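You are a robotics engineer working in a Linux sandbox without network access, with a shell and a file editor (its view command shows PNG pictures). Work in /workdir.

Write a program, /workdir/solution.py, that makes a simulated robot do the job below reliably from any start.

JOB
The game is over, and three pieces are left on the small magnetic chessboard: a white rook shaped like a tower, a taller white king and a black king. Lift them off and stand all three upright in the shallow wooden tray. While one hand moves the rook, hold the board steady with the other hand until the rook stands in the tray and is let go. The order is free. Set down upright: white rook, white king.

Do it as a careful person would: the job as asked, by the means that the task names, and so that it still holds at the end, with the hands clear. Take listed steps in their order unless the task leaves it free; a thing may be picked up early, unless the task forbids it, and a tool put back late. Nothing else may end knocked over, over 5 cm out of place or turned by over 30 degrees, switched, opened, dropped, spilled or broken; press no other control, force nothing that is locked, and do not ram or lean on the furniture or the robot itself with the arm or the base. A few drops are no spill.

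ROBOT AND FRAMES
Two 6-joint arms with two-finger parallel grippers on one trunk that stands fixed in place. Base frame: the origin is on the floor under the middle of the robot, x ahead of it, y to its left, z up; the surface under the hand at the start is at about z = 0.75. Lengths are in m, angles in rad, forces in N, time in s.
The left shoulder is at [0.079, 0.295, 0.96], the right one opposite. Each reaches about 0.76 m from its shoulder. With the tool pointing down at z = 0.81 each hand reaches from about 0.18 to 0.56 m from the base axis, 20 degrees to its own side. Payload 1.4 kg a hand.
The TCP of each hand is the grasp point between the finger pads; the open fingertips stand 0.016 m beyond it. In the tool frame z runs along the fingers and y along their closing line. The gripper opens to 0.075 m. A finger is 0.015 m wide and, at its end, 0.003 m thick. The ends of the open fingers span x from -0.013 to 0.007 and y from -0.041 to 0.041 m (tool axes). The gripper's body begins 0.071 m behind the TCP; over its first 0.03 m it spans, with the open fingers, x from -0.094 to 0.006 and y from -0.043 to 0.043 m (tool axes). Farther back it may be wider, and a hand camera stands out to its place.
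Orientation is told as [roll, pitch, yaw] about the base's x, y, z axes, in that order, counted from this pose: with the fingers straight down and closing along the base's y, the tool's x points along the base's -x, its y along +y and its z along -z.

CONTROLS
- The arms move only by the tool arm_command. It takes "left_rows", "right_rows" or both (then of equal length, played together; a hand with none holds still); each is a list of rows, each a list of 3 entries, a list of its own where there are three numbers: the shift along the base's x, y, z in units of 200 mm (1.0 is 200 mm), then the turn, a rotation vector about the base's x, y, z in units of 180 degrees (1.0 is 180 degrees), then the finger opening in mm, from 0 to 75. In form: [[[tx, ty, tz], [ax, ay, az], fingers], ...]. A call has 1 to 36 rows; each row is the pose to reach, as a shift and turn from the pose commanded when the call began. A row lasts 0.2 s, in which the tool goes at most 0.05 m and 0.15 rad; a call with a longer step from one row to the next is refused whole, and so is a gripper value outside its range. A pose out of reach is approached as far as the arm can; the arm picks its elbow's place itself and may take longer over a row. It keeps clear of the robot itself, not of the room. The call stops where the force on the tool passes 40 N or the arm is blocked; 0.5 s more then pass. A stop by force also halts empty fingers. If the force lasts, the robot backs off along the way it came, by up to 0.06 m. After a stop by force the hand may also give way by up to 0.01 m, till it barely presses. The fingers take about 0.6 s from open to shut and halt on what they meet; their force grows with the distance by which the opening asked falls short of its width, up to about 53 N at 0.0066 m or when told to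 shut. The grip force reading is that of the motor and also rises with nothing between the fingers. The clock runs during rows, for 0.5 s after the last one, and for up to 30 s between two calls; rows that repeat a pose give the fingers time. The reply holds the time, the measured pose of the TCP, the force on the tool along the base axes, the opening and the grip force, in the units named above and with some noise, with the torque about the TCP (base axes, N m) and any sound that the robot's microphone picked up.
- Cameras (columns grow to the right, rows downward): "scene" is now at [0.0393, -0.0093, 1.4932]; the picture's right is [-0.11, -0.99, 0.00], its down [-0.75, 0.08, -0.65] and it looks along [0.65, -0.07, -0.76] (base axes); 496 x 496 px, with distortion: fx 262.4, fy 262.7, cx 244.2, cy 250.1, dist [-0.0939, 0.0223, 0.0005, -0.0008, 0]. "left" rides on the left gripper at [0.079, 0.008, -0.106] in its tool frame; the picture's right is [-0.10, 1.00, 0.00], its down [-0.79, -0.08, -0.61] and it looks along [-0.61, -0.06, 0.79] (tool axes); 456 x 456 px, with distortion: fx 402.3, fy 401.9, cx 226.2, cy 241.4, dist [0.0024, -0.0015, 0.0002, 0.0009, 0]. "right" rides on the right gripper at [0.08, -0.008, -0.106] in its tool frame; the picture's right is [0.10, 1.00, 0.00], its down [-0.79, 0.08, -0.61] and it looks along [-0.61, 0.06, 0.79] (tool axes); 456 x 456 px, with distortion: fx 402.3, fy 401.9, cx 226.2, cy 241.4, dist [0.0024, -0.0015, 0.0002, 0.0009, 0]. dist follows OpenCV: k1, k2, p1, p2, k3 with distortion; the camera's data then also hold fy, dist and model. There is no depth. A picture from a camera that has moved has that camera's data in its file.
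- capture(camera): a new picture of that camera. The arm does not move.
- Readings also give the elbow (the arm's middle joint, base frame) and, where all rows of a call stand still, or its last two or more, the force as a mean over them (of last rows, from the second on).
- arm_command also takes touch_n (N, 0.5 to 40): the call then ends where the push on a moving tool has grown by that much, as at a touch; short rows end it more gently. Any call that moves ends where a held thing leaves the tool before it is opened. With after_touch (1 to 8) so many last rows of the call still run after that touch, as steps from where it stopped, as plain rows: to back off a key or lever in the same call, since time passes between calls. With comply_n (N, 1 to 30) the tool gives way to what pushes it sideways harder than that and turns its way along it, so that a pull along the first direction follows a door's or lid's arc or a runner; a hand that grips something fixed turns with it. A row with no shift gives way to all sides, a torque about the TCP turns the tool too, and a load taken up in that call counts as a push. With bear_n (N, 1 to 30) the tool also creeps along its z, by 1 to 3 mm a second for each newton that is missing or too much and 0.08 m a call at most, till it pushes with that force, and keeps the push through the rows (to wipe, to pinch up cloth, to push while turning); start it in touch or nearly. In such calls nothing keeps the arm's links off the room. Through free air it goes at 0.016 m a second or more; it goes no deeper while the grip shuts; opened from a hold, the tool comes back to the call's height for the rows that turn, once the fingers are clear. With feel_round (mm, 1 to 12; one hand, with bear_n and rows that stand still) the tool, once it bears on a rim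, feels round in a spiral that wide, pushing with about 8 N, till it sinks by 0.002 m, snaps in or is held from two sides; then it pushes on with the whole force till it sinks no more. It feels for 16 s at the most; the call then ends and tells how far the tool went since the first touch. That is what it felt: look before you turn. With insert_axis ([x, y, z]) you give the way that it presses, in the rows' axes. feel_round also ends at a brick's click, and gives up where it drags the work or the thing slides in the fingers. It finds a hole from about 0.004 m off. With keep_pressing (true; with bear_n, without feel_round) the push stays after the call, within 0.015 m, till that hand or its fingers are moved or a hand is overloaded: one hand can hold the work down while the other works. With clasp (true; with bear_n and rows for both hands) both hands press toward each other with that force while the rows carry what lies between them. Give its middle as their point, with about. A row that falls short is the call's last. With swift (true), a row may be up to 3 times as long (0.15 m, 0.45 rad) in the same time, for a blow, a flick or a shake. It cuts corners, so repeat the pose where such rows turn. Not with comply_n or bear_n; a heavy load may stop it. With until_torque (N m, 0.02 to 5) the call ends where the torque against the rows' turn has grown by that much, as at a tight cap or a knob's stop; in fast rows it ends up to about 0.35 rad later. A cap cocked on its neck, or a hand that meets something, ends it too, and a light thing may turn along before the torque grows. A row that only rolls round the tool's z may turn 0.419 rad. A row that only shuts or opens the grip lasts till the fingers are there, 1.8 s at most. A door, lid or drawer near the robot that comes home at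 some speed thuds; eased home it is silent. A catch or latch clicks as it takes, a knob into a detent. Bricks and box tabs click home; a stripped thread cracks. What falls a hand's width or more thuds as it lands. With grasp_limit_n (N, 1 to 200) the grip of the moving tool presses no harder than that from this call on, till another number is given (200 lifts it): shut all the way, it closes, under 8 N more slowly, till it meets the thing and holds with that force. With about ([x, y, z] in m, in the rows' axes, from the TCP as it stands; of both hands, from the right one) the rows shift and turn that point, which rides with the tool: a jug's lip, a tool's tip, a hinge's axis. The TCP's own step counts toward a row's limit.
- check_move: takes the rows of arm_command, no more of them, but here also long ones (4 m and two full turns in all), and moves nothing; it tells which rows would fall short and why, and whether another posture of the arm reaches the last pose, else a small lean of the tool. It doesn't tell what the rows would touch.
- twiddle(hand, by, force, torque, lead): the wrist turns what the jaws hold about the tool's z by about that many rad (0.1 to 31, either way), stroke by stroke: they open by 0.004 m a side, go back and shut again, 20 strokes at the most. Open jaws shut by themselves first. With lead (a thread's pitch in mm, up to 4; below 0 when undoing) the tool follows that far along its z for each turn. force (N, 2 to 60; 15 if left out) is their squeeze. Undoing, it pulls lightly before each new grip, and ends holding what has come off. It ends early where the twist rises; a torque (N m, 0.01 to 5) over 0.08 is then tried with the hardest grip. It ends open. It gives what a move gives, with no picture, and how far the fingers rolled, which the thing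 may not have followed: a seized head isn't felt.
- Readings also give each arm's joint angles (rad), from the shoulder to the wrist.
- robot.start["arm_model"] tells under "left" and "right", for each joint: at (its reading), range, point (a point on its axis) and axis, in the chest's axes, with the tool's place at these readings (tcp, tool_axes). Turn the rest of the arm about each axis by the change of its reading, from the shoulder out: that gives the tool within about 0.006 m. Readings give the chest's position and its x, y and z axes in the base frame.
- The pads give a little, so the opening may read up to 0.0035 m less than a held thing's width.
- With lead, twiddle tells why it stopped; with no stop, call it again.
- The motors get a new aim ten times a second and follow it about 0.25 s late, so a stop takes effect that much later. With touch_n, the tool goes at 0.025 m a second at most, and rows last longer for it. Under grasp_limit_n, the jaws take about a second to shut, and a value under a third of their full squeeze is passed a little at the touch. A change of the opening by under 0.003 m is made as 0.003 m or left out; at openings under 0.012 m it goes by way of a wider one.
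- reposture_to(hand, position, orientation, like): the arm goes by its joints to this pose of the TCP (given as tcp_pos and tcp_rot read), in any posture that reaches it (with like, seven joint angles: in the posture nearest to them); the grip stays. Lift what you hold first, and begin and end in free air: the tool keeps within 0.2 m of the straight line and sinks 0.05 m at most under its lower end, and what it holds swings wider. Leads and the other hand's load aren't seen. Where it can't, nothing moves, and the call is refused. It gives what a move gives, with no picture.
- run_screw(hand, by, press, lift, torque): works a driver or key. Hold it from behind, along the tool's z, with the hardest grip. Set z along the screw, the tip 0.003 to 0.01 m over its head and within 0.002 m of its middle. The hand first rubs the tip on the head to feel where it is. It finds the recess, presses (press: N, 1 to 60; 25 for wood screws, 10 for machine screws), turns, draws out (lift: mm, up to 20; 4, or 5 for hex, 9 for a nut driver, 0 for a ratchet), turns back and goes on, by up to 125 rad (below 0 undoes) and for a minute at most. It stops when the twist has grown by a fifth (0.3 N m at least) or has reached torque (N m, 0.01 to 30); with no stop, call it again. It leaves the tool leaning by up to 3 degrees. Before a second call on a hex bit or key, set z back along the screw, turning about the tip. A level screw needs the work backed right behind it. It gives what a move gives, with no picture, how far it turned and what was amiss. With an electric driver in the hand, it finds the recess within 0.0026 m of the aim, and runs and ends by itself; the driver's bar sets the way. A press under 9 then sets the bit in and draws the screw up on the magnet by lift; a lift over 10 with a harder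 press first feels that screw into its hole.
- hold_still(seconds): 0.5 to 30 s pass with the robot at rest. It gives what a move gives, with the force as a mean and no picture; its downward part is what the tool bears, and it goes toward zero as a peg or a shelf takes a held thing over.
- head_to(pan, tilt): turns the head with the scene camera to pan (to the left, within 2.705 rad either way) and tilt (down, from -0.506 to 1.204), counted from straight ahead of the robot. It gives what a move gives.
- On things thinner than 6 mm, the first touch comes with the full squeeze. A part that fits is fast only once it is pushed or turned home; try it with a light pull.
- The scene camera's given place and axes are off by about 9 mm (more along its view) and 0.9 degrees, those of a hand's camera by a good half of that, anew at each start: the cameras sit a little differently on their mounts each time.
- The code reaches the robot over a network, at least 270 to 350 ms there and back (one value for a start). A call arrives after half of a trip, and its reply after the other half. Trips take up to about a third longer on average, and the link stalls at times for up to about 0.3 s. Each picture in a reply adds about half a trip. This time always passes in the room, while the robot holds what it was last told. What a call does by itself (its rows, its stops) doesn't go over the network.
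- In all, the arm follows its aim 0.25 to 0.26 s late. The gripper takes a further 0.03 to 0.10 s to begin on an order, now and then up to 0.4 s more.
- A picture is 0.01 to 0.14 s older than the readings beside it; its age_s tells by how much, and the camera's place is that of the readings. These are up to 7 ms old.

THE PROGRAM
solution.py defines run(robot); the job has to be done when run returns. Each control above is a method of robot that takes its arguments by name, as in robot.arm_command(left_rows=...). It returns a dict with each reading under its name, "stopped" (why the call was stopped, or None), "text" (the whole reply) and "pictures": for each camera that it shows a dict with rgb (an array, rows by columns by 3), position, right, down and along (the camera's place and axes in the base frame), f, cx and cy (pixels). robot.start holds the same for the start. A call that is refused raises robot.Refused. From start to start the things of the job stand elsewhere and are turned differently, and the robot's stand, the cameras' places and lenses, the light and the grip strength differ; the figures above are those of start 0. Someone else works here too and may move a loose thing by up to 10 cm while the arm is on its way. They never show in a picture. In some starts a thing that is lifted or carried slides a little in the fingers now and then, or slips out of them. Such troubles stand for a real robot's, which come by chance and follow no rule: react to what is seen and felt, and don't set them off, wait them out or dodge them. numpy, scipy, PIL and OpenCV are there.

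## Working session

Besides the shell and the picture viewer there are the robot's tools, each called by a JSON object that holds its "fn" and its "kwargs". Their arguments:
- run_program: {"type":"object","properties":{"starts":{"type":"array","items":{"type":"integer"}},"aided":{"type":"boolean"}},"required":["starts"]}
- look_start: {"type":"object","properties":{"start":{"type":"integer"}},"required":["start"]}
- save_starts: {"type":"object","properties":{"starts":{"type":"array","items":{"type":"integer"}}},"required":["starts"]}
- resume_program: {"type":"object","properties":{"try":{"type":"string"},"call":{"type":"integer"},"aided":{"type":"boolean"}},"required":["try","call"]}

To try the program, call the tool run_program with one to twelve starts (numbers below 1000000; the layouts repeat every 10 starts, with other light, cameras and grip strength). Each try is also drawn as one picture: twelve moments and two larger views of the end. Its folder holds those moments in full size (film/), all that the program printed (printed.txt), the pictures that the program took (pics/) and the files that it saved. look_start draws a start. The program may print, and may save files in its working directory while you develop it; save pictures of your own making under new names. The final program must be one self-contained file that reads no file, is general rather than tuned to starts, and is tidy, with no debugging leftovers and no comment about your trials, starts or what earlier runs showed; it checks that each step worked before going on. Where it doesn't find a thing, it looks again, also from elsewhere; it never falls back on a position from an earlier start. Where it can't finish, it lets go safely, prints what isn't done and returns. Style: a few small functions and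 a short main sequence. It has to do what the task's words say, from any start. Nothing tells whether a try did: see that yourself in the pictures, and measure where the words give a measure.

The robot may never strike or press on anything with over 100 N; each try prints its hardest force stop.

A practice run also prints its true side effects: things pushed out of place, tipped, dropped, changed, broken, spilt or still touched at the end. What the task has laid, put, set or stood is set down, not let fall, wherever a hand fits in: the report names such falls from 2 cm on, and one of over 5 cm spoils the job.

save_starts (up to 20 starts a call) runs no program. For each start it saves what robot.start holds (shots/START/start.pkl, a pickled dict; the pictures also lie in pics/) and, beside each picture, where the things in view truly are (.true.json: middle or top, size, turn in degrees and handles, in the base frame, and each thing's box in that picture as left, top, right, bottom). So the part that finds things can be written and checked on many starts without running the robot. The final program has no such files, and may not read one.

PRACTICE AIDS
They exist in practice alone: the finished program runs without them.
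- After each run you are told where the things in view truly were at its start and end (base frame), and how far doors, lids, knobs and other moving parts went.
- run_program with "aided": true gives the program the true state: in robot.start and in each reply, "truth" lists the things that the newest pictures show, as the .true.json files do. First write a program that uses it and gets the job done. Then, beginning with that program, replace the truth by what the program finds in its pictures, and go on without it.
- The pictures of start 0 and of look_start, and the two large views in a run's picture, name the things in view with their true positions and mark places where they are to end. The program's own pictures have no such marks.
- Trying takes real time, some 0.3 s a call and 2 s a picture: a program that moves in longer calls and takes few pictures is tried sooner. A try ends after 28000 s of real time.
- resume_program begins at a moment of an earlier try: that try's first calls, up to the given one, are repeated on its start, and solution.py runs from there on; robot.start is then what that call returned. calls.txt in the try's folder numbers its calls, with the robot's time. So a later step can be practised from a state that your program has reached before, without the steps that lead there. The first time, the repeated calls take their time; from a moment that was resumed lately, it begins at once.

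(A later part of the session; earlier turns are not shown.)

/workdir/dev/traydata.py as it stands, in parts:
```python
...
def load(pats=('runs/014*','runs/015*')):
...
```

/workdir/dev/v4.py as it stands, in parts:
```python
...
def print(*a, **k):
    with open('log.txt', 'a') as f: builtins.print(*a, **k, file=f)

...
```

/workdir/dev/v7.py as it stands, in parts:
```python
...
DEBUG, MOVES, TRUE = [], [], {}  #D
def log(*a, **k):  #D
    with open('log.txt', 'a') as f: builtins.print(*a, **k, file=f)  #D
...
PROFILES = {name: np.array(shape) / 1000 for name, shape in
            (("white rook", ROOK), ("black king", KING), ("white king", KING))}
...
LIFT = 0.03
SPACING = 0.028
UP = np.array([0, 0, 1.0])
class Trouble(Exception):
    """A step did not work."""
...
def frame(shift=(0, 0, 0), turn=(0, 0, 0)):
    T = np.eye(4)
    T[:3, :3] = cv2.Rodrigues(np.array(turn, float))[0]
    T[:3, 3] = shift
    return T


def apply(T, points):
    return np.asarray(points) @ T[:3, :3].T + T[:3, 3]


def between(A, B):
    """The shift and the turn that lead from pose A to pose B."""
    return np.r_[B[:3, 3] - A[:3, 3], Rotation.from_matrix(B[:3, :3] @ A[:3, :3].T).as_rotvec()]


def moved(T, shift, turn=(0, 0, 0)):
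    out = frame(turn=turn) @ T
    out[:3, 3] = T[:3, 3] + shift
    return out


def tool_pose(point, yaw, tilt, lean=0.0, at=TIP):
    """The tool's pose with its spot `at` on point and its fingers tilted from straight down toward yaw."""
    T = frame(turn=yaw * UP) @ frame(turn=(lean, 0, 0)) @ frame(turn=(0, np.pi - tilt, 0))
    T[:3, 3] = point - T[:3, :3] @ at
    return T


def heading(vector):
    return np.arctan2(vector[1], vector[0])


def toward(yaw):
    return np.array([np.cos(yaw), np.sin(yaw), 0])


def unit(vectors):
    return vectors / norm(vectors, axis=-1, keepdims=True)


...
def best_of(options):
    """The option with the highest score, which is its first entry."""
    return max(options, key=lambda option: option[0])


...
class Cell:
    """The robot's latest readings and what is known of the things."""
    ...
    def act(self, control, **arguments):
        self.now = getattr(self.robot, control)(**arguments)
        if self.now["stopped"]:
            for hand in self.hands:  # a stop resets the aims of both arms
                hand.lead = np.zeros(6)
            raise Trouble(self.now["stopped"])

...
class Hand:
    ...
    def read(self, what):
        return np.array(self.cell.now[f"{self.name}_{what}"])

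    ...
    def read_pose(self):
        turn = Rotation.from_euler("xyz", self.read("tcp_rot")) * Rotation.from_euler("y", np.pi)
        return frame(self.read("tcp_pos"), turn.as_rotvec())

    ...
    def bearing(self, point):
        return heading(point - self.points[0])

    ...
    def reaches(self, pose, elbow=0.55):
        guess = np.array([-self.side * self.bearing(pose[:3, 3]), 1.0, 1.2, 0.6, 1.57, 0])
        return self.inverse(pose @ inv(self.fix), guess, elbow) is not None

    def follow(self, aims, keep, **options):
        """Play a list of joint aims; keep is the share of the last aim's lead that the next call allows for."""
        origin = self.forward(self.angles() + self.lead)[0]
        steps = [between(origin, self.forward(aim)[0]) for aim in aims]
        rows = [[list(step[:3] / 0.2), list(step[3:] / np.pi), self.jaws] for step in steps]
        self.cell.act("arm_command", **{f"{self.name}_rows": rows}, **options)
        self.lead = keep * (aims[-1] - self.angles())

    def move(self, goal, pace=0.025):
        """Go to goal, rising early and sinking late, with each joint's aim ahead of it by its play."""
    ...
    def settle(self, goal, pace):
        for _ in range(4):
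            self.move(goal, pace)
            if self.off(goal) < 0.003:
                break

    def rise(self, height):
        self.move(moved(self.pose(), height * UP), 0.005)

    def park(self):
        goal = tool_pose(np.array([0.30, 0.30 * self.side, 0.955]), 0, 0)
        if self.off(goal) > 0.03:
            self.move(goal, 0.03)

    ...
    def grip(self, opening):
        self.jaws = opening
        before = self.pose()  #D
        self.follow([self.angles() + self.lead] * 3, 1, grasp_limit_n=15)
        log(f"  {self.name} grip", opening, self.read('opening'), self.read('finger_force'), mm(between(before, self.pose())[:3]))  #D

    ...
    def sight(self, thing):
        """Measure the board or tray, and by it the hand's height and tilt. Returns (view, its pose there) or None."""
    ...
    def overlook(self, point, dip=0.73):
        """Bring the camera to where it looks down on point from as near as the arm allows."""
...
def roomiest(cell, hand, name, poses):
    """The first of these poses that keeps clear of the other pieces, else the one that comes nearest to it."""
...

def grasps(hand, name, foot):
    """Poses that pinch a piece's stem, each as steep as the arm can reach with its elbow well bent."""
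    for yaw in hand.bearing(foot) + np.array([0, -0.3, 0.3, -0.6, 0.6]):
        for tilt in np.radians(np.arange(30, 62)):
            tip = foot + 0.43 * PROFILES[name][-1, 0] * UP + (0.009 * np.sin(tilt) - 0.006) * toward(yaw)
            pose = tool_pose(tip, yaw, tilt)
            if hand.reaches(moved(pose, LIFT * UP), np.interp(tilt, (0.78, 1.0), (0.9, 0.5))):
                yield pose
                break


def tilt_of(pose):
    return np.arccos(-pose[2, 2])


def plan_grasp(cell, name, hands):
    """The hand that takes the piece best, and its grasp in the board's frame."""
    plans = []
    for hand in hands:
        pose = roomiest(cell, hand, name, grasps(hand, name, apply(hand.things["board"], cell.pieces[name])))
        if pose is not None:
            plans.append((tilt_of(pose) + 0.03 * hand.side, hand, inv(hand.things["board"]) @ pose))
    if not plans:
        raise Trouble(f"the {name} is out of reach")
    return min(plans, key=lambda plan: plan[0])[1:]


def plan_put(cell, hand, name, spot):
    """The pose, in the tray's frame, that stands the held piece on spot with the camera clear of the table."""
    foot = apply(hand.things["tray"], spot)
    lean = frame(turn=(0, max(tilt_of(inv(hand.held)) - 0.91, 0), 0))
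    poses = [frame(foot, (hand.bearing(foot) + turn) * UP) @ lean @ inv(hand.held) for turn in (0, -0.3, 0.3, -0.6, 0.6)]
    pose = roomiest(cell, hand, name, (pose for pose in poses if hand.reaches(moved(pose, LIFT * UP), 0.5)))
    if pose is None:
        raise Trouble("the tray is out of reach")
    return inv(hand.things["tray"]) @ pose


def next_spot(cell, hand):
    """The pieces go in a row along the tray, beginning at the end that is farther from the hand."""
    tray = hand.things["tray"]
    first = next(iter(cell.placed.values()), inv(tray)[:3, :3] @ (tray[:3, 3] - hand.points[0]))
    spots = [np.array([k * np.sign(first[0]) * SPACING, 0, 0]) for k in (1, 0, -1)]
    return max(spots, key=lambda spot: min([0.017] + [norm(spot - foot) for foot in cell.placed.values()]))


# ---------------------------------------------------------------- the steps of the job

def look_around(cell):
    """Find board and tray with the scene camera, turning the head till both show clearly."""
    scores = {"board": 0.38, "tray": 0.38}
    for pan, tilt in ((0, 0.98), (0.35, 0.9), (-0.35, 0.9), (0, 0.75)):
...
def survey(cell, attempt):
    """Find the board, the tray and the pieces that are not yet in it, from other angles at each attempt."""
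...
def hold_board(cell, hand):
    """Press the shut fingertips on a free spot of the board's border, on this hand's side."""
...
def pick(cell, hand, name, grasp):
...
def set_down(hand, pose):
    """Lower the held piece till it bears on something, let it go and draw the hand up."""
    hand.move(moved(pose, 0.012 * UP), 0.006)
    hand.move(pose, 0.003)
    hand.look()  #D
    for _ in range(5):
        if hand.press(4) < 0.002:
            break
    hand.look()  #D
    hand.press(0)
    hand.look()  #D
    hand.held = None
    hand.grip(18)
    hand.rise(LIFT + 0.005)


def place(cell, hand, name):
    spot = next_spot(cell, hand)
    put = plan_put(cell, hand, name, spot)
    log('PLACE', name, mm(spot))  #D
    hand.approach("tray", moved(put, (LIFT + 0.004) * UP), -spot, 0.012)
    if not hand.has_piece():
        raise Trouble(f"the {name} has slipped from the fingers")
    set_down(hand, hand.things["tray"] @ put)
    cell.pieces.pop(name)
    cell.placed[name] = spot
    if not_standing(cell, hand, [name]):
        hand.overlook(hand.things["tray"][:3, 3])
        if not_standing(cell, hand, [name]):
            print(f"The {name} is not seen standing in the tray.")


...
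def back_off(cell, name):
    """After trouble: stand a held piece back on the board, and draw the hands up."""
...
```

```bash
cd /workdir && python - <<'EOF'
s=open('dev/v7.py').read()
def rep(a,b):
    global s
    assert s.count(a)==1,(s.count(a),a)
    s=s.replace(a,b)
a=s.index("def next_spot"); b=s.index("# ---------------------------------------------------------------- the steps")
s=s[:a]+'''def next_spot(cell, hand):
    """The pieces go in an even row along the tray, beginning at the end that is farther from the hand."""
    tray, row = hand.things["tray"], [foot[0] for foot in cell.placed.values()]
    if row:
        x = row[-1] - (row[-1] + np.sign(row[0]) * ROW_END) / (len(PROFILES) - len(row))
    else:
        x = np.sign(tray[:3, 0] @ (tray[:3, 3] - hand.points[0])) * ROW_END
    return np.array([x, 0, 0])


'''+s[b:]
rep("SPACING = 0.028","ROW_END = 0.028")
rep("    hand.move(pose, 0.003)\n","    hand.move(moved(pose, -0.002 * UP), 0.003)\n")
open('dev/v7.py','w').write(s)
EOF
cat > dev/probe.py <<'EOF'

def run(robot):
    cell = Cell(robot); name = "white rook"
    survey(cell, 0)
    left, right = cell.hands
    hand, grasp = plan_grasp(cell, name, [right])
    hold_board(cell, left); pick(cell, hand, name, grasp)
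    b = hand.things["board"][:3, 3]; out = []
    for dx in (-0.15, -0.19, -0.24):
        for dy in (-0.03, 0.0, 0.03, 0.06, 0.09):
            for turn in (0, -0.3, 0.3):
                foot = np.array([b[0] + dx, b[1] + dy, 0.754])
                lean = frame(turn=(0, max(tilt_of(inv(hand.held)) - 0.91, 0), 0))
                pose = frame(foot, (hand.bearing(foot) + turn) * UP) @ lean @ inv(hand.held)
                way = between(hand.read_pose(), pose @ inv(hand.fix))
                r = robot.check_move(right_rows=[[list(way[:3] / 0.2), list(way[3:] / np.pi), 0]])
                out.append((dx, dy, turn, pose, left.pose(), {k: v for k, v in r.items() if k not in ('pictures', 'truth')}))
    pickle.dump(out, open('probe.pkl', 'wb'))
    back_off(cell, name)
    for h in cell.hands: h.park()
    pickle.dump(DEBUG, open('debug.pkl', 'wb'))
EOF
cat dev/v7.py dev/probe.py > solution.py
```

```text
(no output)
```

{"fn": "run_program", "kwargs": {"starts": [107,101], "aided": true}}

```text
start 107: the program ran to its end; ended at 131 s after 93 calls; force stops 0; side effects: none; picture: runs/023_start107/film.png
truly, at the start (base frame, m): white rook middle [0.496, 0.096, 0.77], turned -98.0 degrees; folding chessboard middle [0.516, 0.15, 0.755], turned -90.0 degrees; piece tray top [0.326, -0.02, 0.754], turned -95.0 degrees; black king middle [0.542, 0.096, 0.773], turned -90.0 degrees; white king middle [0.542, 0.127, 0.773], turned -90.0 degrees; wooden piece tray middle [0.326, -0.02, 0.757], turned -95.0 degrees; clock start and pause key middle [0.415, -0.252, 0.767], slid to -0.0 (shut 0.0, open 0.002); clock lever middle [0.458, -0.27, 0.8], turned to 3.5 degrees (shut -4.0, open 4.0); clock plus one minute key middle [0.415, -0.276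, 0.767], slid to -0.0 (shut 0.0, open 0.002); far chessboard half middle [0.585, 0.15, 0.758], turned to -0.0 degrees (shut 180.0, open 0.0); chess clock middle [0.445, -0.27, 0.773], turned -90.0 degrees; white serial lead middle [0.537, -0.128, 0.755]; carton lid middle [0.599, 0.474, 0.833], turned to -0.0 degrees (shut 0.0, open 150.0); grey serial plug middle [0.606, -0.048, 0.766], turned -47.0 degrees; beige serial lead middle [0.608, -0.084, 0.754]; white carton middle [0.599, 0.48, 0.791], turned -90.0 degrees
truly, at the end (base frame, m): folding chessboard middle [0.518, 0.15, 0.755], turned -90.0 degrees; piece tray top [0.326, -0.02, 0.754], turned -95.0 degrees; black king middle [0.544, 0.095, 0.773], turned -90.0 degrees; white king middle [0.544, 0.126, 0.773], turned -90.0 degrees; clock lever middle [0.458, -0.27, 0.8], turned to 3.5 degrees (shut -4.0, open 4.0); clock reset key middle [0.415, -0.3, 0.767], slid to -0.0 (shut 0.0, open 0.002); clock plus one minute key middle [0.415, -0.276, 0.767], slid to -0.0 (shut 0.0, open 0.002); clock start and pause key middle [0.415, -0.252, 0.767], slid to -0.0 (shut 0.0, open 0.002); chess clock middle [0.445, -0.27, 0.773], turned -90.0 degrees; white jack plug middle [0.515, -0.214, 0.754], turned 9.0 degrees; kitchen scale tare button middle [0.419, -0.525, 0.769], slid to -0.0 (shut 0.0, open 0.002); kitchen scale middle [0.505, -0.47, 0.759], turned -90.0 degrees; tester clear key middle [0.597, -0.276, 0.777], slid to -0.0 (shut 0.0, open 0.002); wooden piece tray middle [0.326, -0.02, 0.757], turned -95.0 degrees; white serial lead middle [0.537, -0.128, 0.755]; carton lid middle [0.599, 0.474, 0.833], turned to -0.0 degrees (shut 0.0, open 150.0)
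truly, parts that move: clock start and pause key slides from 0 (shut) to 2 (open) mm: -0 at the start, -0 to -0 on the way, -0 at the end; clock lever turns from -4 (shut) to 4 (open) degrees: 3.5 at the start, 3.5 to 3.5 on the way, 3.5 at the end; clock plus one minute key slides from 0 (shut) to 2 (open) mm: -0 at the start, -0 to -0 on the way, -0 at the end; far chessboard half turns from 180 (shut) to 0 (open) degrees: -0 at the start, -0 to -0 on the way, -0 at the end; carton lid turns from 0 (shut) to 150 (open) degrees: -0 at the start, -0 to -0 on the way, -0 at the end; kitchen scale tare button slides from 0 (shut) to 2 (open) mm: -0 at the start, -0 to -0 on the way, -0 at the end; clock reset key slides from 0 (shut) to 2 (open) mm: -0 at the start, -0 to -0 on the way, -0 at the end; tester clear key slides from 0 (shut) to 2 (open) mm: -0 at the start, -0 to -0 on the way, -0 at the end

start 101: the program ran to its end; ended at 138 s after 97 calls; force stops 0; side effects: none; picture: runs/023_start101/film.png
truly, at the start (base frame, m): white rook middle [0.646, 0.096, 0.77], turned -98.0 degrees; folding chessboard middle [0.666, 0.15, 0.755], turned -90.0 degrees; piece tray top [0.478, -0.063, 0.754], turned -158.0 degrees; black king middle [0.692, 0.096, 0.773], turned -90.0 degrees; white king middle [0.692, 0.127, 0.773], turned -90.0 degrees; wooden piece tray middle [0.478, -0.063, 0.757], turned -158.0 degrees; clock lever middle [0.608, -0.27, 0.8], turned to 3.5 degrees (shut -4.0, open 4.0); chess clock middle [0.595, -0.27, 0.773], turned -90.0 degrees; white jack plug middle [0.665, -0.214, 0.754], turned 9.0 degrees; white serial lead middle [0.687, -0.128, 0.755]; far chessboard half middle [0.735, 0.15, 0.758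], turned to -0.0 degrees (shut 180.0, open 0.0)
truly, at the end (base frame, m): folding chessboard middle [0.671, 0.151, 0.755], turned -91.0 degrees; piece tray top [0.478, -0.063, 0.754], turned -158.0 degrees; black king middle [0.696, 0.096, 0.773], turned -91.0 degrees; white king middle [0.697, 0.127, 0.773], turned -91.0 degrees; clock reset key middle [0.565, -0.3, 0.767], slid to -0.0 (shut 0.0, open 0.002); clock plus one minute key middle [0.565, -0.276, 0.767], slid to -0.0 (shut 0.0, open 0.002); clock lever middle [0.608, -0.27, 0.8], turned to 3.5 degrees (shut -4.0, open 4.0); chess clock middle [0.595, -0.27, 0.773], turned -90.0 degrees; wooden piece tray middle [0.478, -0.063, 0.757], turned -158.0 degrees; kitchen scale tare button middle [0.569, -0.525, 0.769], slid to -0.0 (shut 0.0, open 0.002); kitchen scale middle [0.655, -0.47, 0.759], turned -90.0 degrees
truly, parts that move: clock lever turns from -4 (shut) to 4 (open) degrees: 3.5 at the start, 3.5 to 3.5 on the way, 3.5 at the end; far chessboard half turns from 180 (shut) to 0 (open) degrees: -0 at the start, -0 to -0 on the way, -0 at the end; clock reset key slides from 0 (shut) to 2 (open) mm: -0 at the start, -0 to -0 on the way, -0 at the end; clock plus one minute key slides from 0 (shut) to 2 (open) mm: -0 at the start, -0 to -0 on the way, -0 at the end; clock start and pause key slides from 0 (shut) to 2 (open) mm: -0 at the start, -0 to -0 on the way, -0 at the end; carton lid turns from 0 (shut) to 150 (open) degrees: -0 at the start, -0 to -0 on the way, -0 at the end; kitchen scale tare button slides from 0 (shut) to 2 (open) mm: -0 at the start, -0 to -0 on the way, -0 at the end
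```

```bash
cd /workdir && cp dev/v7.py solution.py && python - <<'EOF'
import pickle
for s in (107,101):
    o=pickle.load(open(f'runs/023_start{s}/probe.pkl','rb'))
    print(list(o[0][5].keys())); print(repr(o[0][5]['text'][:400]))
    seen={}
    for dx,dy,turn,p,l,r in o:
        t=r['text'][:230]; k=seen.setdefault(t,len(seen))
        print(f'{dx},{dy},{turn}:{k}',end=' ')
    print()
    for t,k in list(seen.items())[:7]: print(k,repr(t))
EOF
```

```text
['stopped', 'text', 'every row is in reach']
'every row is in reach'
-0.15,-0.03,0:0 -0.15,-0.03,-0.3:0 -0.15,-0.03,0.3:0 -0.15,0.0,0:0 -0.15,0.0,-0.3:0 -0.15,0.0,0.3:0 -0.15,0.03,0:1 -0.15,0.03,-0.3:2 -0.15,0.03,0.3:3 -0.15,0.06,0:4 -0.15,0.06,-0.3:5 -0.15,0.06,0.3:6 -0.15,0.09,0:7 -0.15,0.09,-0.3:8 -0.15,0.09,0.3:9 -0.19,-0.03,0:0 -0.19,-0.03,-0.3:0 -0.19,-0.03,0.3:0 -0.19,0.0,0:0 -0.19,0.0,-0.3:0 -0.19,0.0,0.3:0 -0.19,0.03,0:0 -0.19,0.03,-0.3:10 -0.19,0.03,0.3:11 -0.19,0.06,0:12 -0.19,0.06,-0.3:13 -0.19,0.06,0.3:14 -0.19,0.09,0:15 -0.19,0.09,-0.3:16 -0.19,0.09,0.3:17 -0.24,-0.03,0:0 -0.24,-0.03,-0.3:0 -0.24,-0.03,0.3:0 -0.24,0.0,0:0 -0.24,0.0,-0.3:0 -0.24,0.0,0.3:0 -0.24,0.03,0:0 -0.24,0.03,-0.3:0 -0.24,0.03,0.3:0 -0.24,0.06,0:0 -0.24,0.06,-0.3:0 -0.24,0.06,0.3:18 -0.24,0.09,0:19 -0.24,0.09,-0.3:20 -0.24,0.09,0.3:21 
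0 'every row is in reach'
1 'right hand would fall short: row 1 (row 1: the arm would meet the other arm; short by 0.022 m and 0.035 rad; no clear posture reaches the last pose from here; it does with the tool turned by [0.122, 0.175, 0.14] rad about the base'
2 'right hand would fall short: row 1 (row 1: the arm would meet the other arm; short by 0.034 m and 0.017 rad; no clear posture reaches the last pose from here; it does with the tool turned by [0.175, 0.14, 0.14] rad about the base '
3 'right hand would fall short: row 1 (row 1: the arm would meet the other arm; short by 0.013 m and 0.052 rad; no clear posture reaches the last pose from here; it does with the tool turned by [0.227, 0.087, 0.087] rad about the bas'
4 'right hand would fall short: row 1 (row 1: the arm would meet the other arm; short by 0.064 m and 0.105 rad; no clear posture reaches the last pose from here; it does with the tool turned by [0.209, -0.14, 0.0] rad about the base '
5 'right hand would fall short: row 1 (row 1: the arm would meet the other arm; short by 0.062 m and 0.017 rad; no clear posture reaches the last pose from here; it does with the tool turned by [0.157, -0.209, 0.0] rad about the base'
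6 'right hand would fall short: row 1 (row 1: the arm would meet the other arm; short by 0.061 m and 0.227 rad; no clear posture reaches the last pose from here; it does with the tool turned by [0.244, -0.07, 0.0] rad about the base '
['stopped', 'text', 'every row is in reach']
'every row is in reach'
-0.15,-0.03,0:0 -0.15,-0.03,-0.3:0 -0.15,-0.03,0.3:0 -0.15,0.0,0:0 -0.15,0.0,-0.3:0 -0.15,0.0,0.3:0 -0.15,0.03,0:0 -0.15,0.03,-0.3:0 -0.15,0.03,0.3:0 -0.15,0.06,0:1 -0.15,0.06,-0.3:2 -0.15,0.06,0.3:3 -0.15,0.09,0:4 -0.15,0.09,-0.3:5 -0.15,0.09,0.3:6 -0.19,-0.03,0:0 -0.19,-0.03,-0.3:0 -0.19,-0.03,0.3:0 -0.19,0.0,0:0 -0.19,0.0,-0.3:0 -0.19,0.0,0.3:0 -0.19,0.03,0:0 -0.19,0.03,-0.3:0 -0.19,0.03,0.3:0 -0.19,0.06,0:0 -0.19,0.06,-0.3:0 -0.19,0.06,0.3:0 -0.19,0.09,0:0 -0.19,0.09,-0.3:7 -0.19,0.09,0.3:8 -0.24,-0.03,0:0 -0.24,-0.03,-0.3:0 -0.24,-0.03,0.3:0 -0.24,0.0,0:0 -0.24,0.0,-0.3:0 -0.24,0.0,0.3:0 -0.24,0.03,0:0 -0.24,0.03,-0.3:0 -0.24,0.03,0.3:0 -0.24,0.06,0:0 -0.24,0.06,-0.3:0 -0.24,0.06,0.3:0 -0.24,0.09,0:0 -0.24,0.09,-0.3:0 -0.24,0.09,0.3:0 
0 'every row is in reach'
1 'right hand would fall short: row 1 (row 1: the arm is stretched; short by 0.02 m and 0.035 rad; no clear posture reaches the last pose from here; it does with the tool turned by [0.384, -0.367, 0.0] rad about the base axes)'
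2 'right hand would fall short: row 1 (row 1: the arm is stretched; short by 0.041 m and 0.035 rad; no clear posture reaches the last pose from here; it does with the tool turned by [0.384, -0.209, 0.297] rad about the base axes)'
3 'right hand would fall short: row 1 (row 1: the arm is stretched; short by 0.047 m and 0.157 rad; no clear posture reaches the last pose from here; it does with the tool turned by [0.471, -0.244, 0.0] rad about the base axes)'
4 'right hand would fall short: row 1 (row 1: the arm is stretched; short by 0.099 m and 0.14 rad; no clear posture reaches the last pose from here; it does with the tool turned by [0.384, -0.349, 0.0] rad about the base axes)'
5 'right hand would fall short: row 1 (row 1: the arm is stretched; short by 0.1 m and 0.052 rad; no clear posture reaches the last pose from here)'
6 'right hand would fall short: row 1 (row 1: the arm is stretched; short by 0.109 m and 0.349 rad; no clear posture reaches the last pose from here)'
```

```bash
cd /workdir && python - <<'EOF'
s=open('dev/v7.py').read()
def rep(a,b):
    global s
    assert s.count(a)==1,(s.count(a),a)
    s=s.replace(a,b)
a=s.index("def grasps("); b=s.index("# ---------------------------------------------------------------- the steps")
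s=s[:a]+'''def tilt_of(pose):
    return np.arccos(-pose[2, 2])


def next_spots(cell, hand):
    """The pieces go in an even row along the tray, if possible from the end that is farther from the hand."""
    tray, row = hand.things["tray"], [foot[0] for foot in cell.placed.values()]
    if row:
        along = [row[-1] - (row[-1] + np.sign(row[0]) * ROW_END) / (len(PROFILES) - len(row))]
    else:
        along = np.sign(tray[:3, 0] @ (tray[:3, 3] - hand.points[0])) * np.array([ROW_END, -ROW_END])
    return [apply(tray, (x, 0, 0)) for x in along]


def puts(cell, hand, held, turns):
    """Poses within reach that stand a piece, held like this, in the tray with the camera clear of the table."""
    lean = frame(turn=(0, max(tilt_of(inv(held)) - 0.91, 0), 0))
    for spot in next_spots(cell, hand):
        for turn in turns:
            pose = frame(spot, (hand.bearing(spot) + turn) * UP) @ lean @ inv(held)
            if hand.reaches(moved(pose, LIFT * UP), 0.5):
                yield pose


def grasps(cell, hand, name):
    """Poses that pinch a piece's stem, each as steep as lets the arm reach both it and the tray with a bent elbow."""
    foot = apply(hand.things["board"], cell.pieces[name])
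    for yaw in hand.bearing(foot) + TURNS:
        for tilt in np.radians(np.arange(30, 62)):
            tip = foot + 0.43 * PROFILES[name][-1, 0] * UP + (0.009 * np.sin(tilt) - 0.006) * toward(yaw)
            pose = tool_pose(tip, yaw, tilt)
            if hand.reaches(moved(pose, LIFT * UP), np.interp(tilt, (0.78, 1.0), (0.9, 0.5))):
                if list(puts(cell, hand, inv(pose) @ frame(foot, yaw * UP), turns=[0.3])):
                    yield pose
                    break


def plan_grasp(cell, name, hands):
    """The hand that takes the piece best, and its grasp in the board's frame."""
    plans = []
    for hand in hands:
        pose = roomiest(cell, hand, name, grasps(cell, hand, name))
        if pose is not None:
            plans.append((-tilt_of(pose) - 0.03 * hand.side, hand, inv(hand.things["board"]) @ pose))
    if not plans:
        raise Trouble(f"no hand reaches both the {name} and the tray")
    return best_of(plans)[1:]


def plan_put(cell, hand, name):
    """The pose, in the tray's frame, that stands the held piece on its spot, clear of the other arm."""
    poses = (pose for pose in puts(cell, hand, hand.held, TURNS) if hand.is_free(pose))
    pose = roomiest(cell, hand, name, poses)
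    if pose is None:
        raise Trouble("the tray is out of reach")
    return inv(hand.things["tray"]) @ pose


'''+s[b:]
rep("ROW_END = 0.028\n","ROW_END = 0.028\nTURNS = np.array([0, -0.3, 0.3, -0.6, 0.6])\n")
rep('''    spot = next_spot(cell, hand)
    put = plan_put(cell, hand, name, spot)
''','''    put = plan_put(cell, hand, name)
    spot = (put @ hand.held)[:3, 3]
''')
rep('''        rows = [[list(step[:3] / 0.2), list(step[3:] / np.pi), self.jaws] for step in steps]
        self.cell.act("arm_command", **{f"{self.name}_rows": rows}, **options)
''','''        self.cell.act("arm_command", **self.rows(steps), **options)
''')
rep('''    def follow(self, aims''','''    def rows(self, steps):
        return {f"{self.name}_rows": [[list(step[:3] / 0.2), list(step[3:] / np.pi), self.jaws] for step in steps]}

    def is_free(self, pose):
        """Whether the robot finds the way there clear of its other arm, with some room to spare."""
        way = between(self.read_pose(), moved(pose, (0, -0.012 * self.side, 0)) @ inv(self.fix))
        reply = self.cell.robot.check_move(**self.rows([way]))  #D
        log('   check', reply['text'][:110])  #D
        return "other arm" not in self.cell.robot.check_move(**self.rows([way]))["text"]

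    def follow(self, aims''')
open('dev/v7.py','w').write(s)
EOF
cat > dev/t49.py <<'EOF'
import sys,pickle,time; sys.path.insert(0,'dev')
import v7; from v7 import *
v7.log=lambda *a,**k:None
class R: start=pickle.load(open('shots/100/start.pkl','rb'))
def one(a):
    bx,by=a; out=[]
    cell=Cell(R)
    for h in cell.hands: h.is_free=lambda p:True; h.move=lambda *a,**k:None
    for dx,dy in ((-0.13,0),(-0.22,0),(-0.09,-0.13),(-0.22,-0.15),(-0.09,-0.3),(-0.22,-0.3)):
        board=frame((bx+0.034,by,0.761)); tray=frame((bx+dx,by+dy,0.754),0.5*UP)
        for h in cell.hands: h.things=dict(board=board,tray=tray)
        cell.pieces={'white rook':np.array([-.054,-.054,0]),'black king':np.array([-.008,-.054,0]),'white king':np.array([-.008,-.023,0])}; cell.placed={}
        s=''; t0=time.time()
        for name in PROFILES:
            try:
                hand,g=plan_grasp(cell,name,cell.hands[1:] if name=='white rook' else cell.hands)
                hand.held=inv(g)@frame(cell.pieces[name],heading(g[:,2])*UP)
                put=plan_put(cell,hand,name); cell.pieces.pop(name); cell.placed[name]=(put@hand.held)[:3,3]
                s+='%s%d'%(hand.name[0],round(np.degrees(tilt_of(g))))
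            except Trouble as t: s+='---'
        for h in cell.hands:
            try: h.overlook(tray[:3,3])
            except Trouble: s+='!'+h.name[0]
        out.append(s.ljust(11)+'%2.0fs'%(time.time()-t0))
    s=''
    for h in cell.hands:
        try: h.overlook(board[:3,3])
        except Trouble: s+='!'+h.name[0]
    return f'{bx} {by:4}  '+' | '.join(out)+s
from multiprocessing import Pool
for l in Pool(2).imap(one,[(x,y) for x in (0.466,0.516,0.566,0.616,0.666,0.716) for y in (0,0.05,0.1,0.15,0.2)]): print(l)
EOF
time OMP_NUM_THREADS=1 python dev/t49.py
```

```text
0.466    0  r30r30r30   0s | r30r30r30   0s | r30r30r30   0s | r30r30r30   0s | r30r30r30   1s | r30r30r30   0s
0.466 0.05  r30r30r30   0s | r30r30r30   0s | r30r30r30   0s | r30r30r30   0s | r30r30r30   0s | r30r30r30   0s
0.466  0.1  r30r30r30   0s | r30r30r30   0s | r30r30r30   0s | r30r30r30   0s | r30r30r30   0s | r30r30r30   0s
0.466 0.15  r30r30l30   0s | r30r30l30   0s | r30r30l30   0s | r30r30l30   0s | r30r30l30   0s | r30r30l30   0s
0.466  0.2  r31l30l30   0s | r31l30l30   0s | r31l30l30   0s | r31l30l30   0s | r31l30l30   0s | r31l30l30   0s
0.516    0  r30r30r30   0s | r30r30r30   0s | r30r30r30   0s | r30r30r30   0s | r30r30r30   2s | r30r30r30   0s
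0.516 0.05  r30r30r30   0s | r30r30r30   0s | r30r30r30   0s | r30r30r30   0s | r30r30r30   0s | r30r30r30   0s
0.516  0.1  r30r32l30   0s | r30r32l30   0s | r30r32l30   0s | r30r32l30   0s | r30r32r36   0s | r30r32l30   0s
0.516 0.15  r31l30l30   0s | r31l30l30   0s | r31l30l30   0s | r31l30l30   0s | r31l30l30   0s | r31l30l30   0s
0.516  0.2  r39l30l30   0s | r39l30l30   0s | r39l30l30   0s | r39l30l30   0s | r39l30l30   0s | r39l30l30   0s
0.566    0  r30r30r33   0s | r30r30r33   0s | r30r30r33   0s | r30r30r33   0s | r30r30r33   2s | r30r30r33   0s
0.566 0.05  r30r35l33   0s | r30r35l33   0s | r30r35l33   0s | r30r35l33   0s | r30r35r39   1s | r30r35l34   0s
0.566  0.1  r33l31l30   0s | r33l31l30   0s | r33l31l30   0s | r33l31l30   0s | r33r42l40   0s | r33l31l30   0s
0.566 0.15  r40l30l30   0s | r40l30l30   0s | r40l30l30   0s | r40l30l30   0s | r40l32l30   0s | r40l30l30   0s
0.566  0.2  r47l30l30   0s | r47l30l30   0s | r47l30l30   1s | r47l30l30   0s | r47l30l30   0s | r47l30l30   0s
0.616    0  r31r41r44   1s | r31r41r44   1s | r31r41r44   1s | r31r41r44   1s | r31r41r44   2s | r31r41r44   1s
0.616 0.05  r36r46l44   1s | r36r46l44   0s | r36r46l44   0s | r36r46l44   0s | r36r46r48   2s | r36r46l44   0s
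0.616  0.1  r42l42l39   0s | r42l42l39   0s | r42l42l39   1s | r42l42l39   0s | r42r50l48   1s | r42l42l39   0s
0.616 0.15  r48l37l35   1s | r48l37l35   1s | r48l37l35   1s | r48l37l35   1s | r48l40l38   1s | r48l37l35   1s
0.616  0.2  r53l34l32   2s | r53l34l32   2s | r53l34l32   2s | r53l34l32   2s | r53l34l32   2s | r53l34l32   2s
0.666    0  r42r50r52   1s | r42r50r52   1s | r42r50r52   1s | r42r50r52   1s | r42r50r52   2s | r42r50r52   2s
0.666 0.05  r46r53r56   1s | r46r53l52   1s | r46r53l52   1s | r46r53l52   1s | r46r53r56   2s | r46r53l52   1s
0.666  0.1  r50l52l50   2s | r50l50l48   1s | r50l50l48   1s | r50l50l48   1s | r50r58---   3s | r50l50l48   1s
0.666 0.15  r55l49l47   3s | r55l47l46   2s | r55l47l46   2s | r55l47l46   2s | r55l50l47   2s | r55l47l46   2s
0.666  0.2  ---l45l44   3s | ---l45l44   3s | ---l45l44   3s | ---l45l44   3s | ---l45l44   3s | ---l45l44   3s
0.716    0  r50r60---   3s | r50r60---   3s | r50r60---   3s | r50r60---   3s | r50r60---   3s | r50r60---   3s
0.716 0.05  r54------   4s | r54------   4s | r54------   4s | r54------   4s | r54------   4s | r54------   4s
0.716  0.1  r59l61l60   3s | r59l61l58   2s | r59l61l58   2s | r59l61l58   2s | r59------   4s | r59l61l58   2s
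0.716 0.15  ---l56l56   3s | ---l56l55   3s | ---l56l55   3s | ---l56l55   3s | ---------   5s | ---l56l55   3s
0.716  0.2  ---l54l54   3s | ---l54l52   3s | ---l54l52   3s | ---l54l52   3s | ---l54l52   3s | ---l54l52   3s
real	1m44.592s
user	3m22.958s
sys	0m0.167s
```

```bash
cd /workdir && cat > dev/mkdrag.py <<'EOF'
import pickle,sys
T=eval(sys.argv[1])
keys={round(pickle.load(open(f'shots/{s}/start.pkl','rb'))['left_tcp_pos'][0],4):v for s,v in T.items()}
assert len(keys)==len(T)
open('solution.py','w').write(open(sys.argv[2]).read()+'''

_run, _Cell = run, Cell
TARGETS = %r
def run(robot):
    global Cell
    cell = _Cell(robot); survey(cell, 0)
    dx, dy = TARGETS[round(robot.start['left_tcp_pos'][0], 4)]
    hand = cell.hands[1]; hand.jaws = 0
    goal = hand.things['board'][:3, 3] + (dx - 0.034, dy, 0); goal[2] = 0.759
    for _ in range(2):
        hand.overlook(hand.things['tray'][:3, 3]); hand.sight('tray')
        c = hand.things['tray'][:3, 3] + 0.005 * UP
        if norm((goal - c)[:2]) < 0.015: break
        u = unit((goal - c) * (1, 1, 0)); loc = abs(hand.things['tray'][:3, :3].T @ u)
        end = goal + u * (min(0.051 / max(loc[0], 1e-3), 0.0285 / max(loc[1], 1e-3)) - 0.003)
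        tilt = next(t for t in np.arange(0.5, 1.0, 0.03) if all(hand.reaches(tool_pose(p + 0.03 * UP, hand.bearing(p), t), 0.6) for p in (c, end)))
        P = lambda p: tool_pose(p, hand.bearing(p), tilt)
        hand.move(P(c + 0.04 * UP)); hand.settle(P(c), 0.006)
        for k in np.linspace(0, 1, 4)[1:]: hand.move(P(c + k * (end - c)), 0.008)
        hand.move(P(end - 0.012 * u), 0.006); hand.rise(0.05)
        hand.things['tray'][:2, 3] = goal[:2]
    hand.park(); hand.grip(75)
    open('log.txt', 'w').close(); TRUE.clear(); DEBUG.clear()
    def Cell(robot):
        new = _Cell(robot); new.now = cell.now
        for a, b in zip(new.hands, cell.hands): a.lead = b.lead
        return new
    _run(robot)
''' % keys)
EOF
python dev/mkdrag.py "{101:(-.14,-.137),111:(-.14,-.01),103:(-.11,-.11),113:(-.11,-.27),107:(-.15,0.0),104:(-.22,-.30),102:(-.095,-.2),108:(-.23,-.01)}" dev/v7.py
```

```text
(no output)
```

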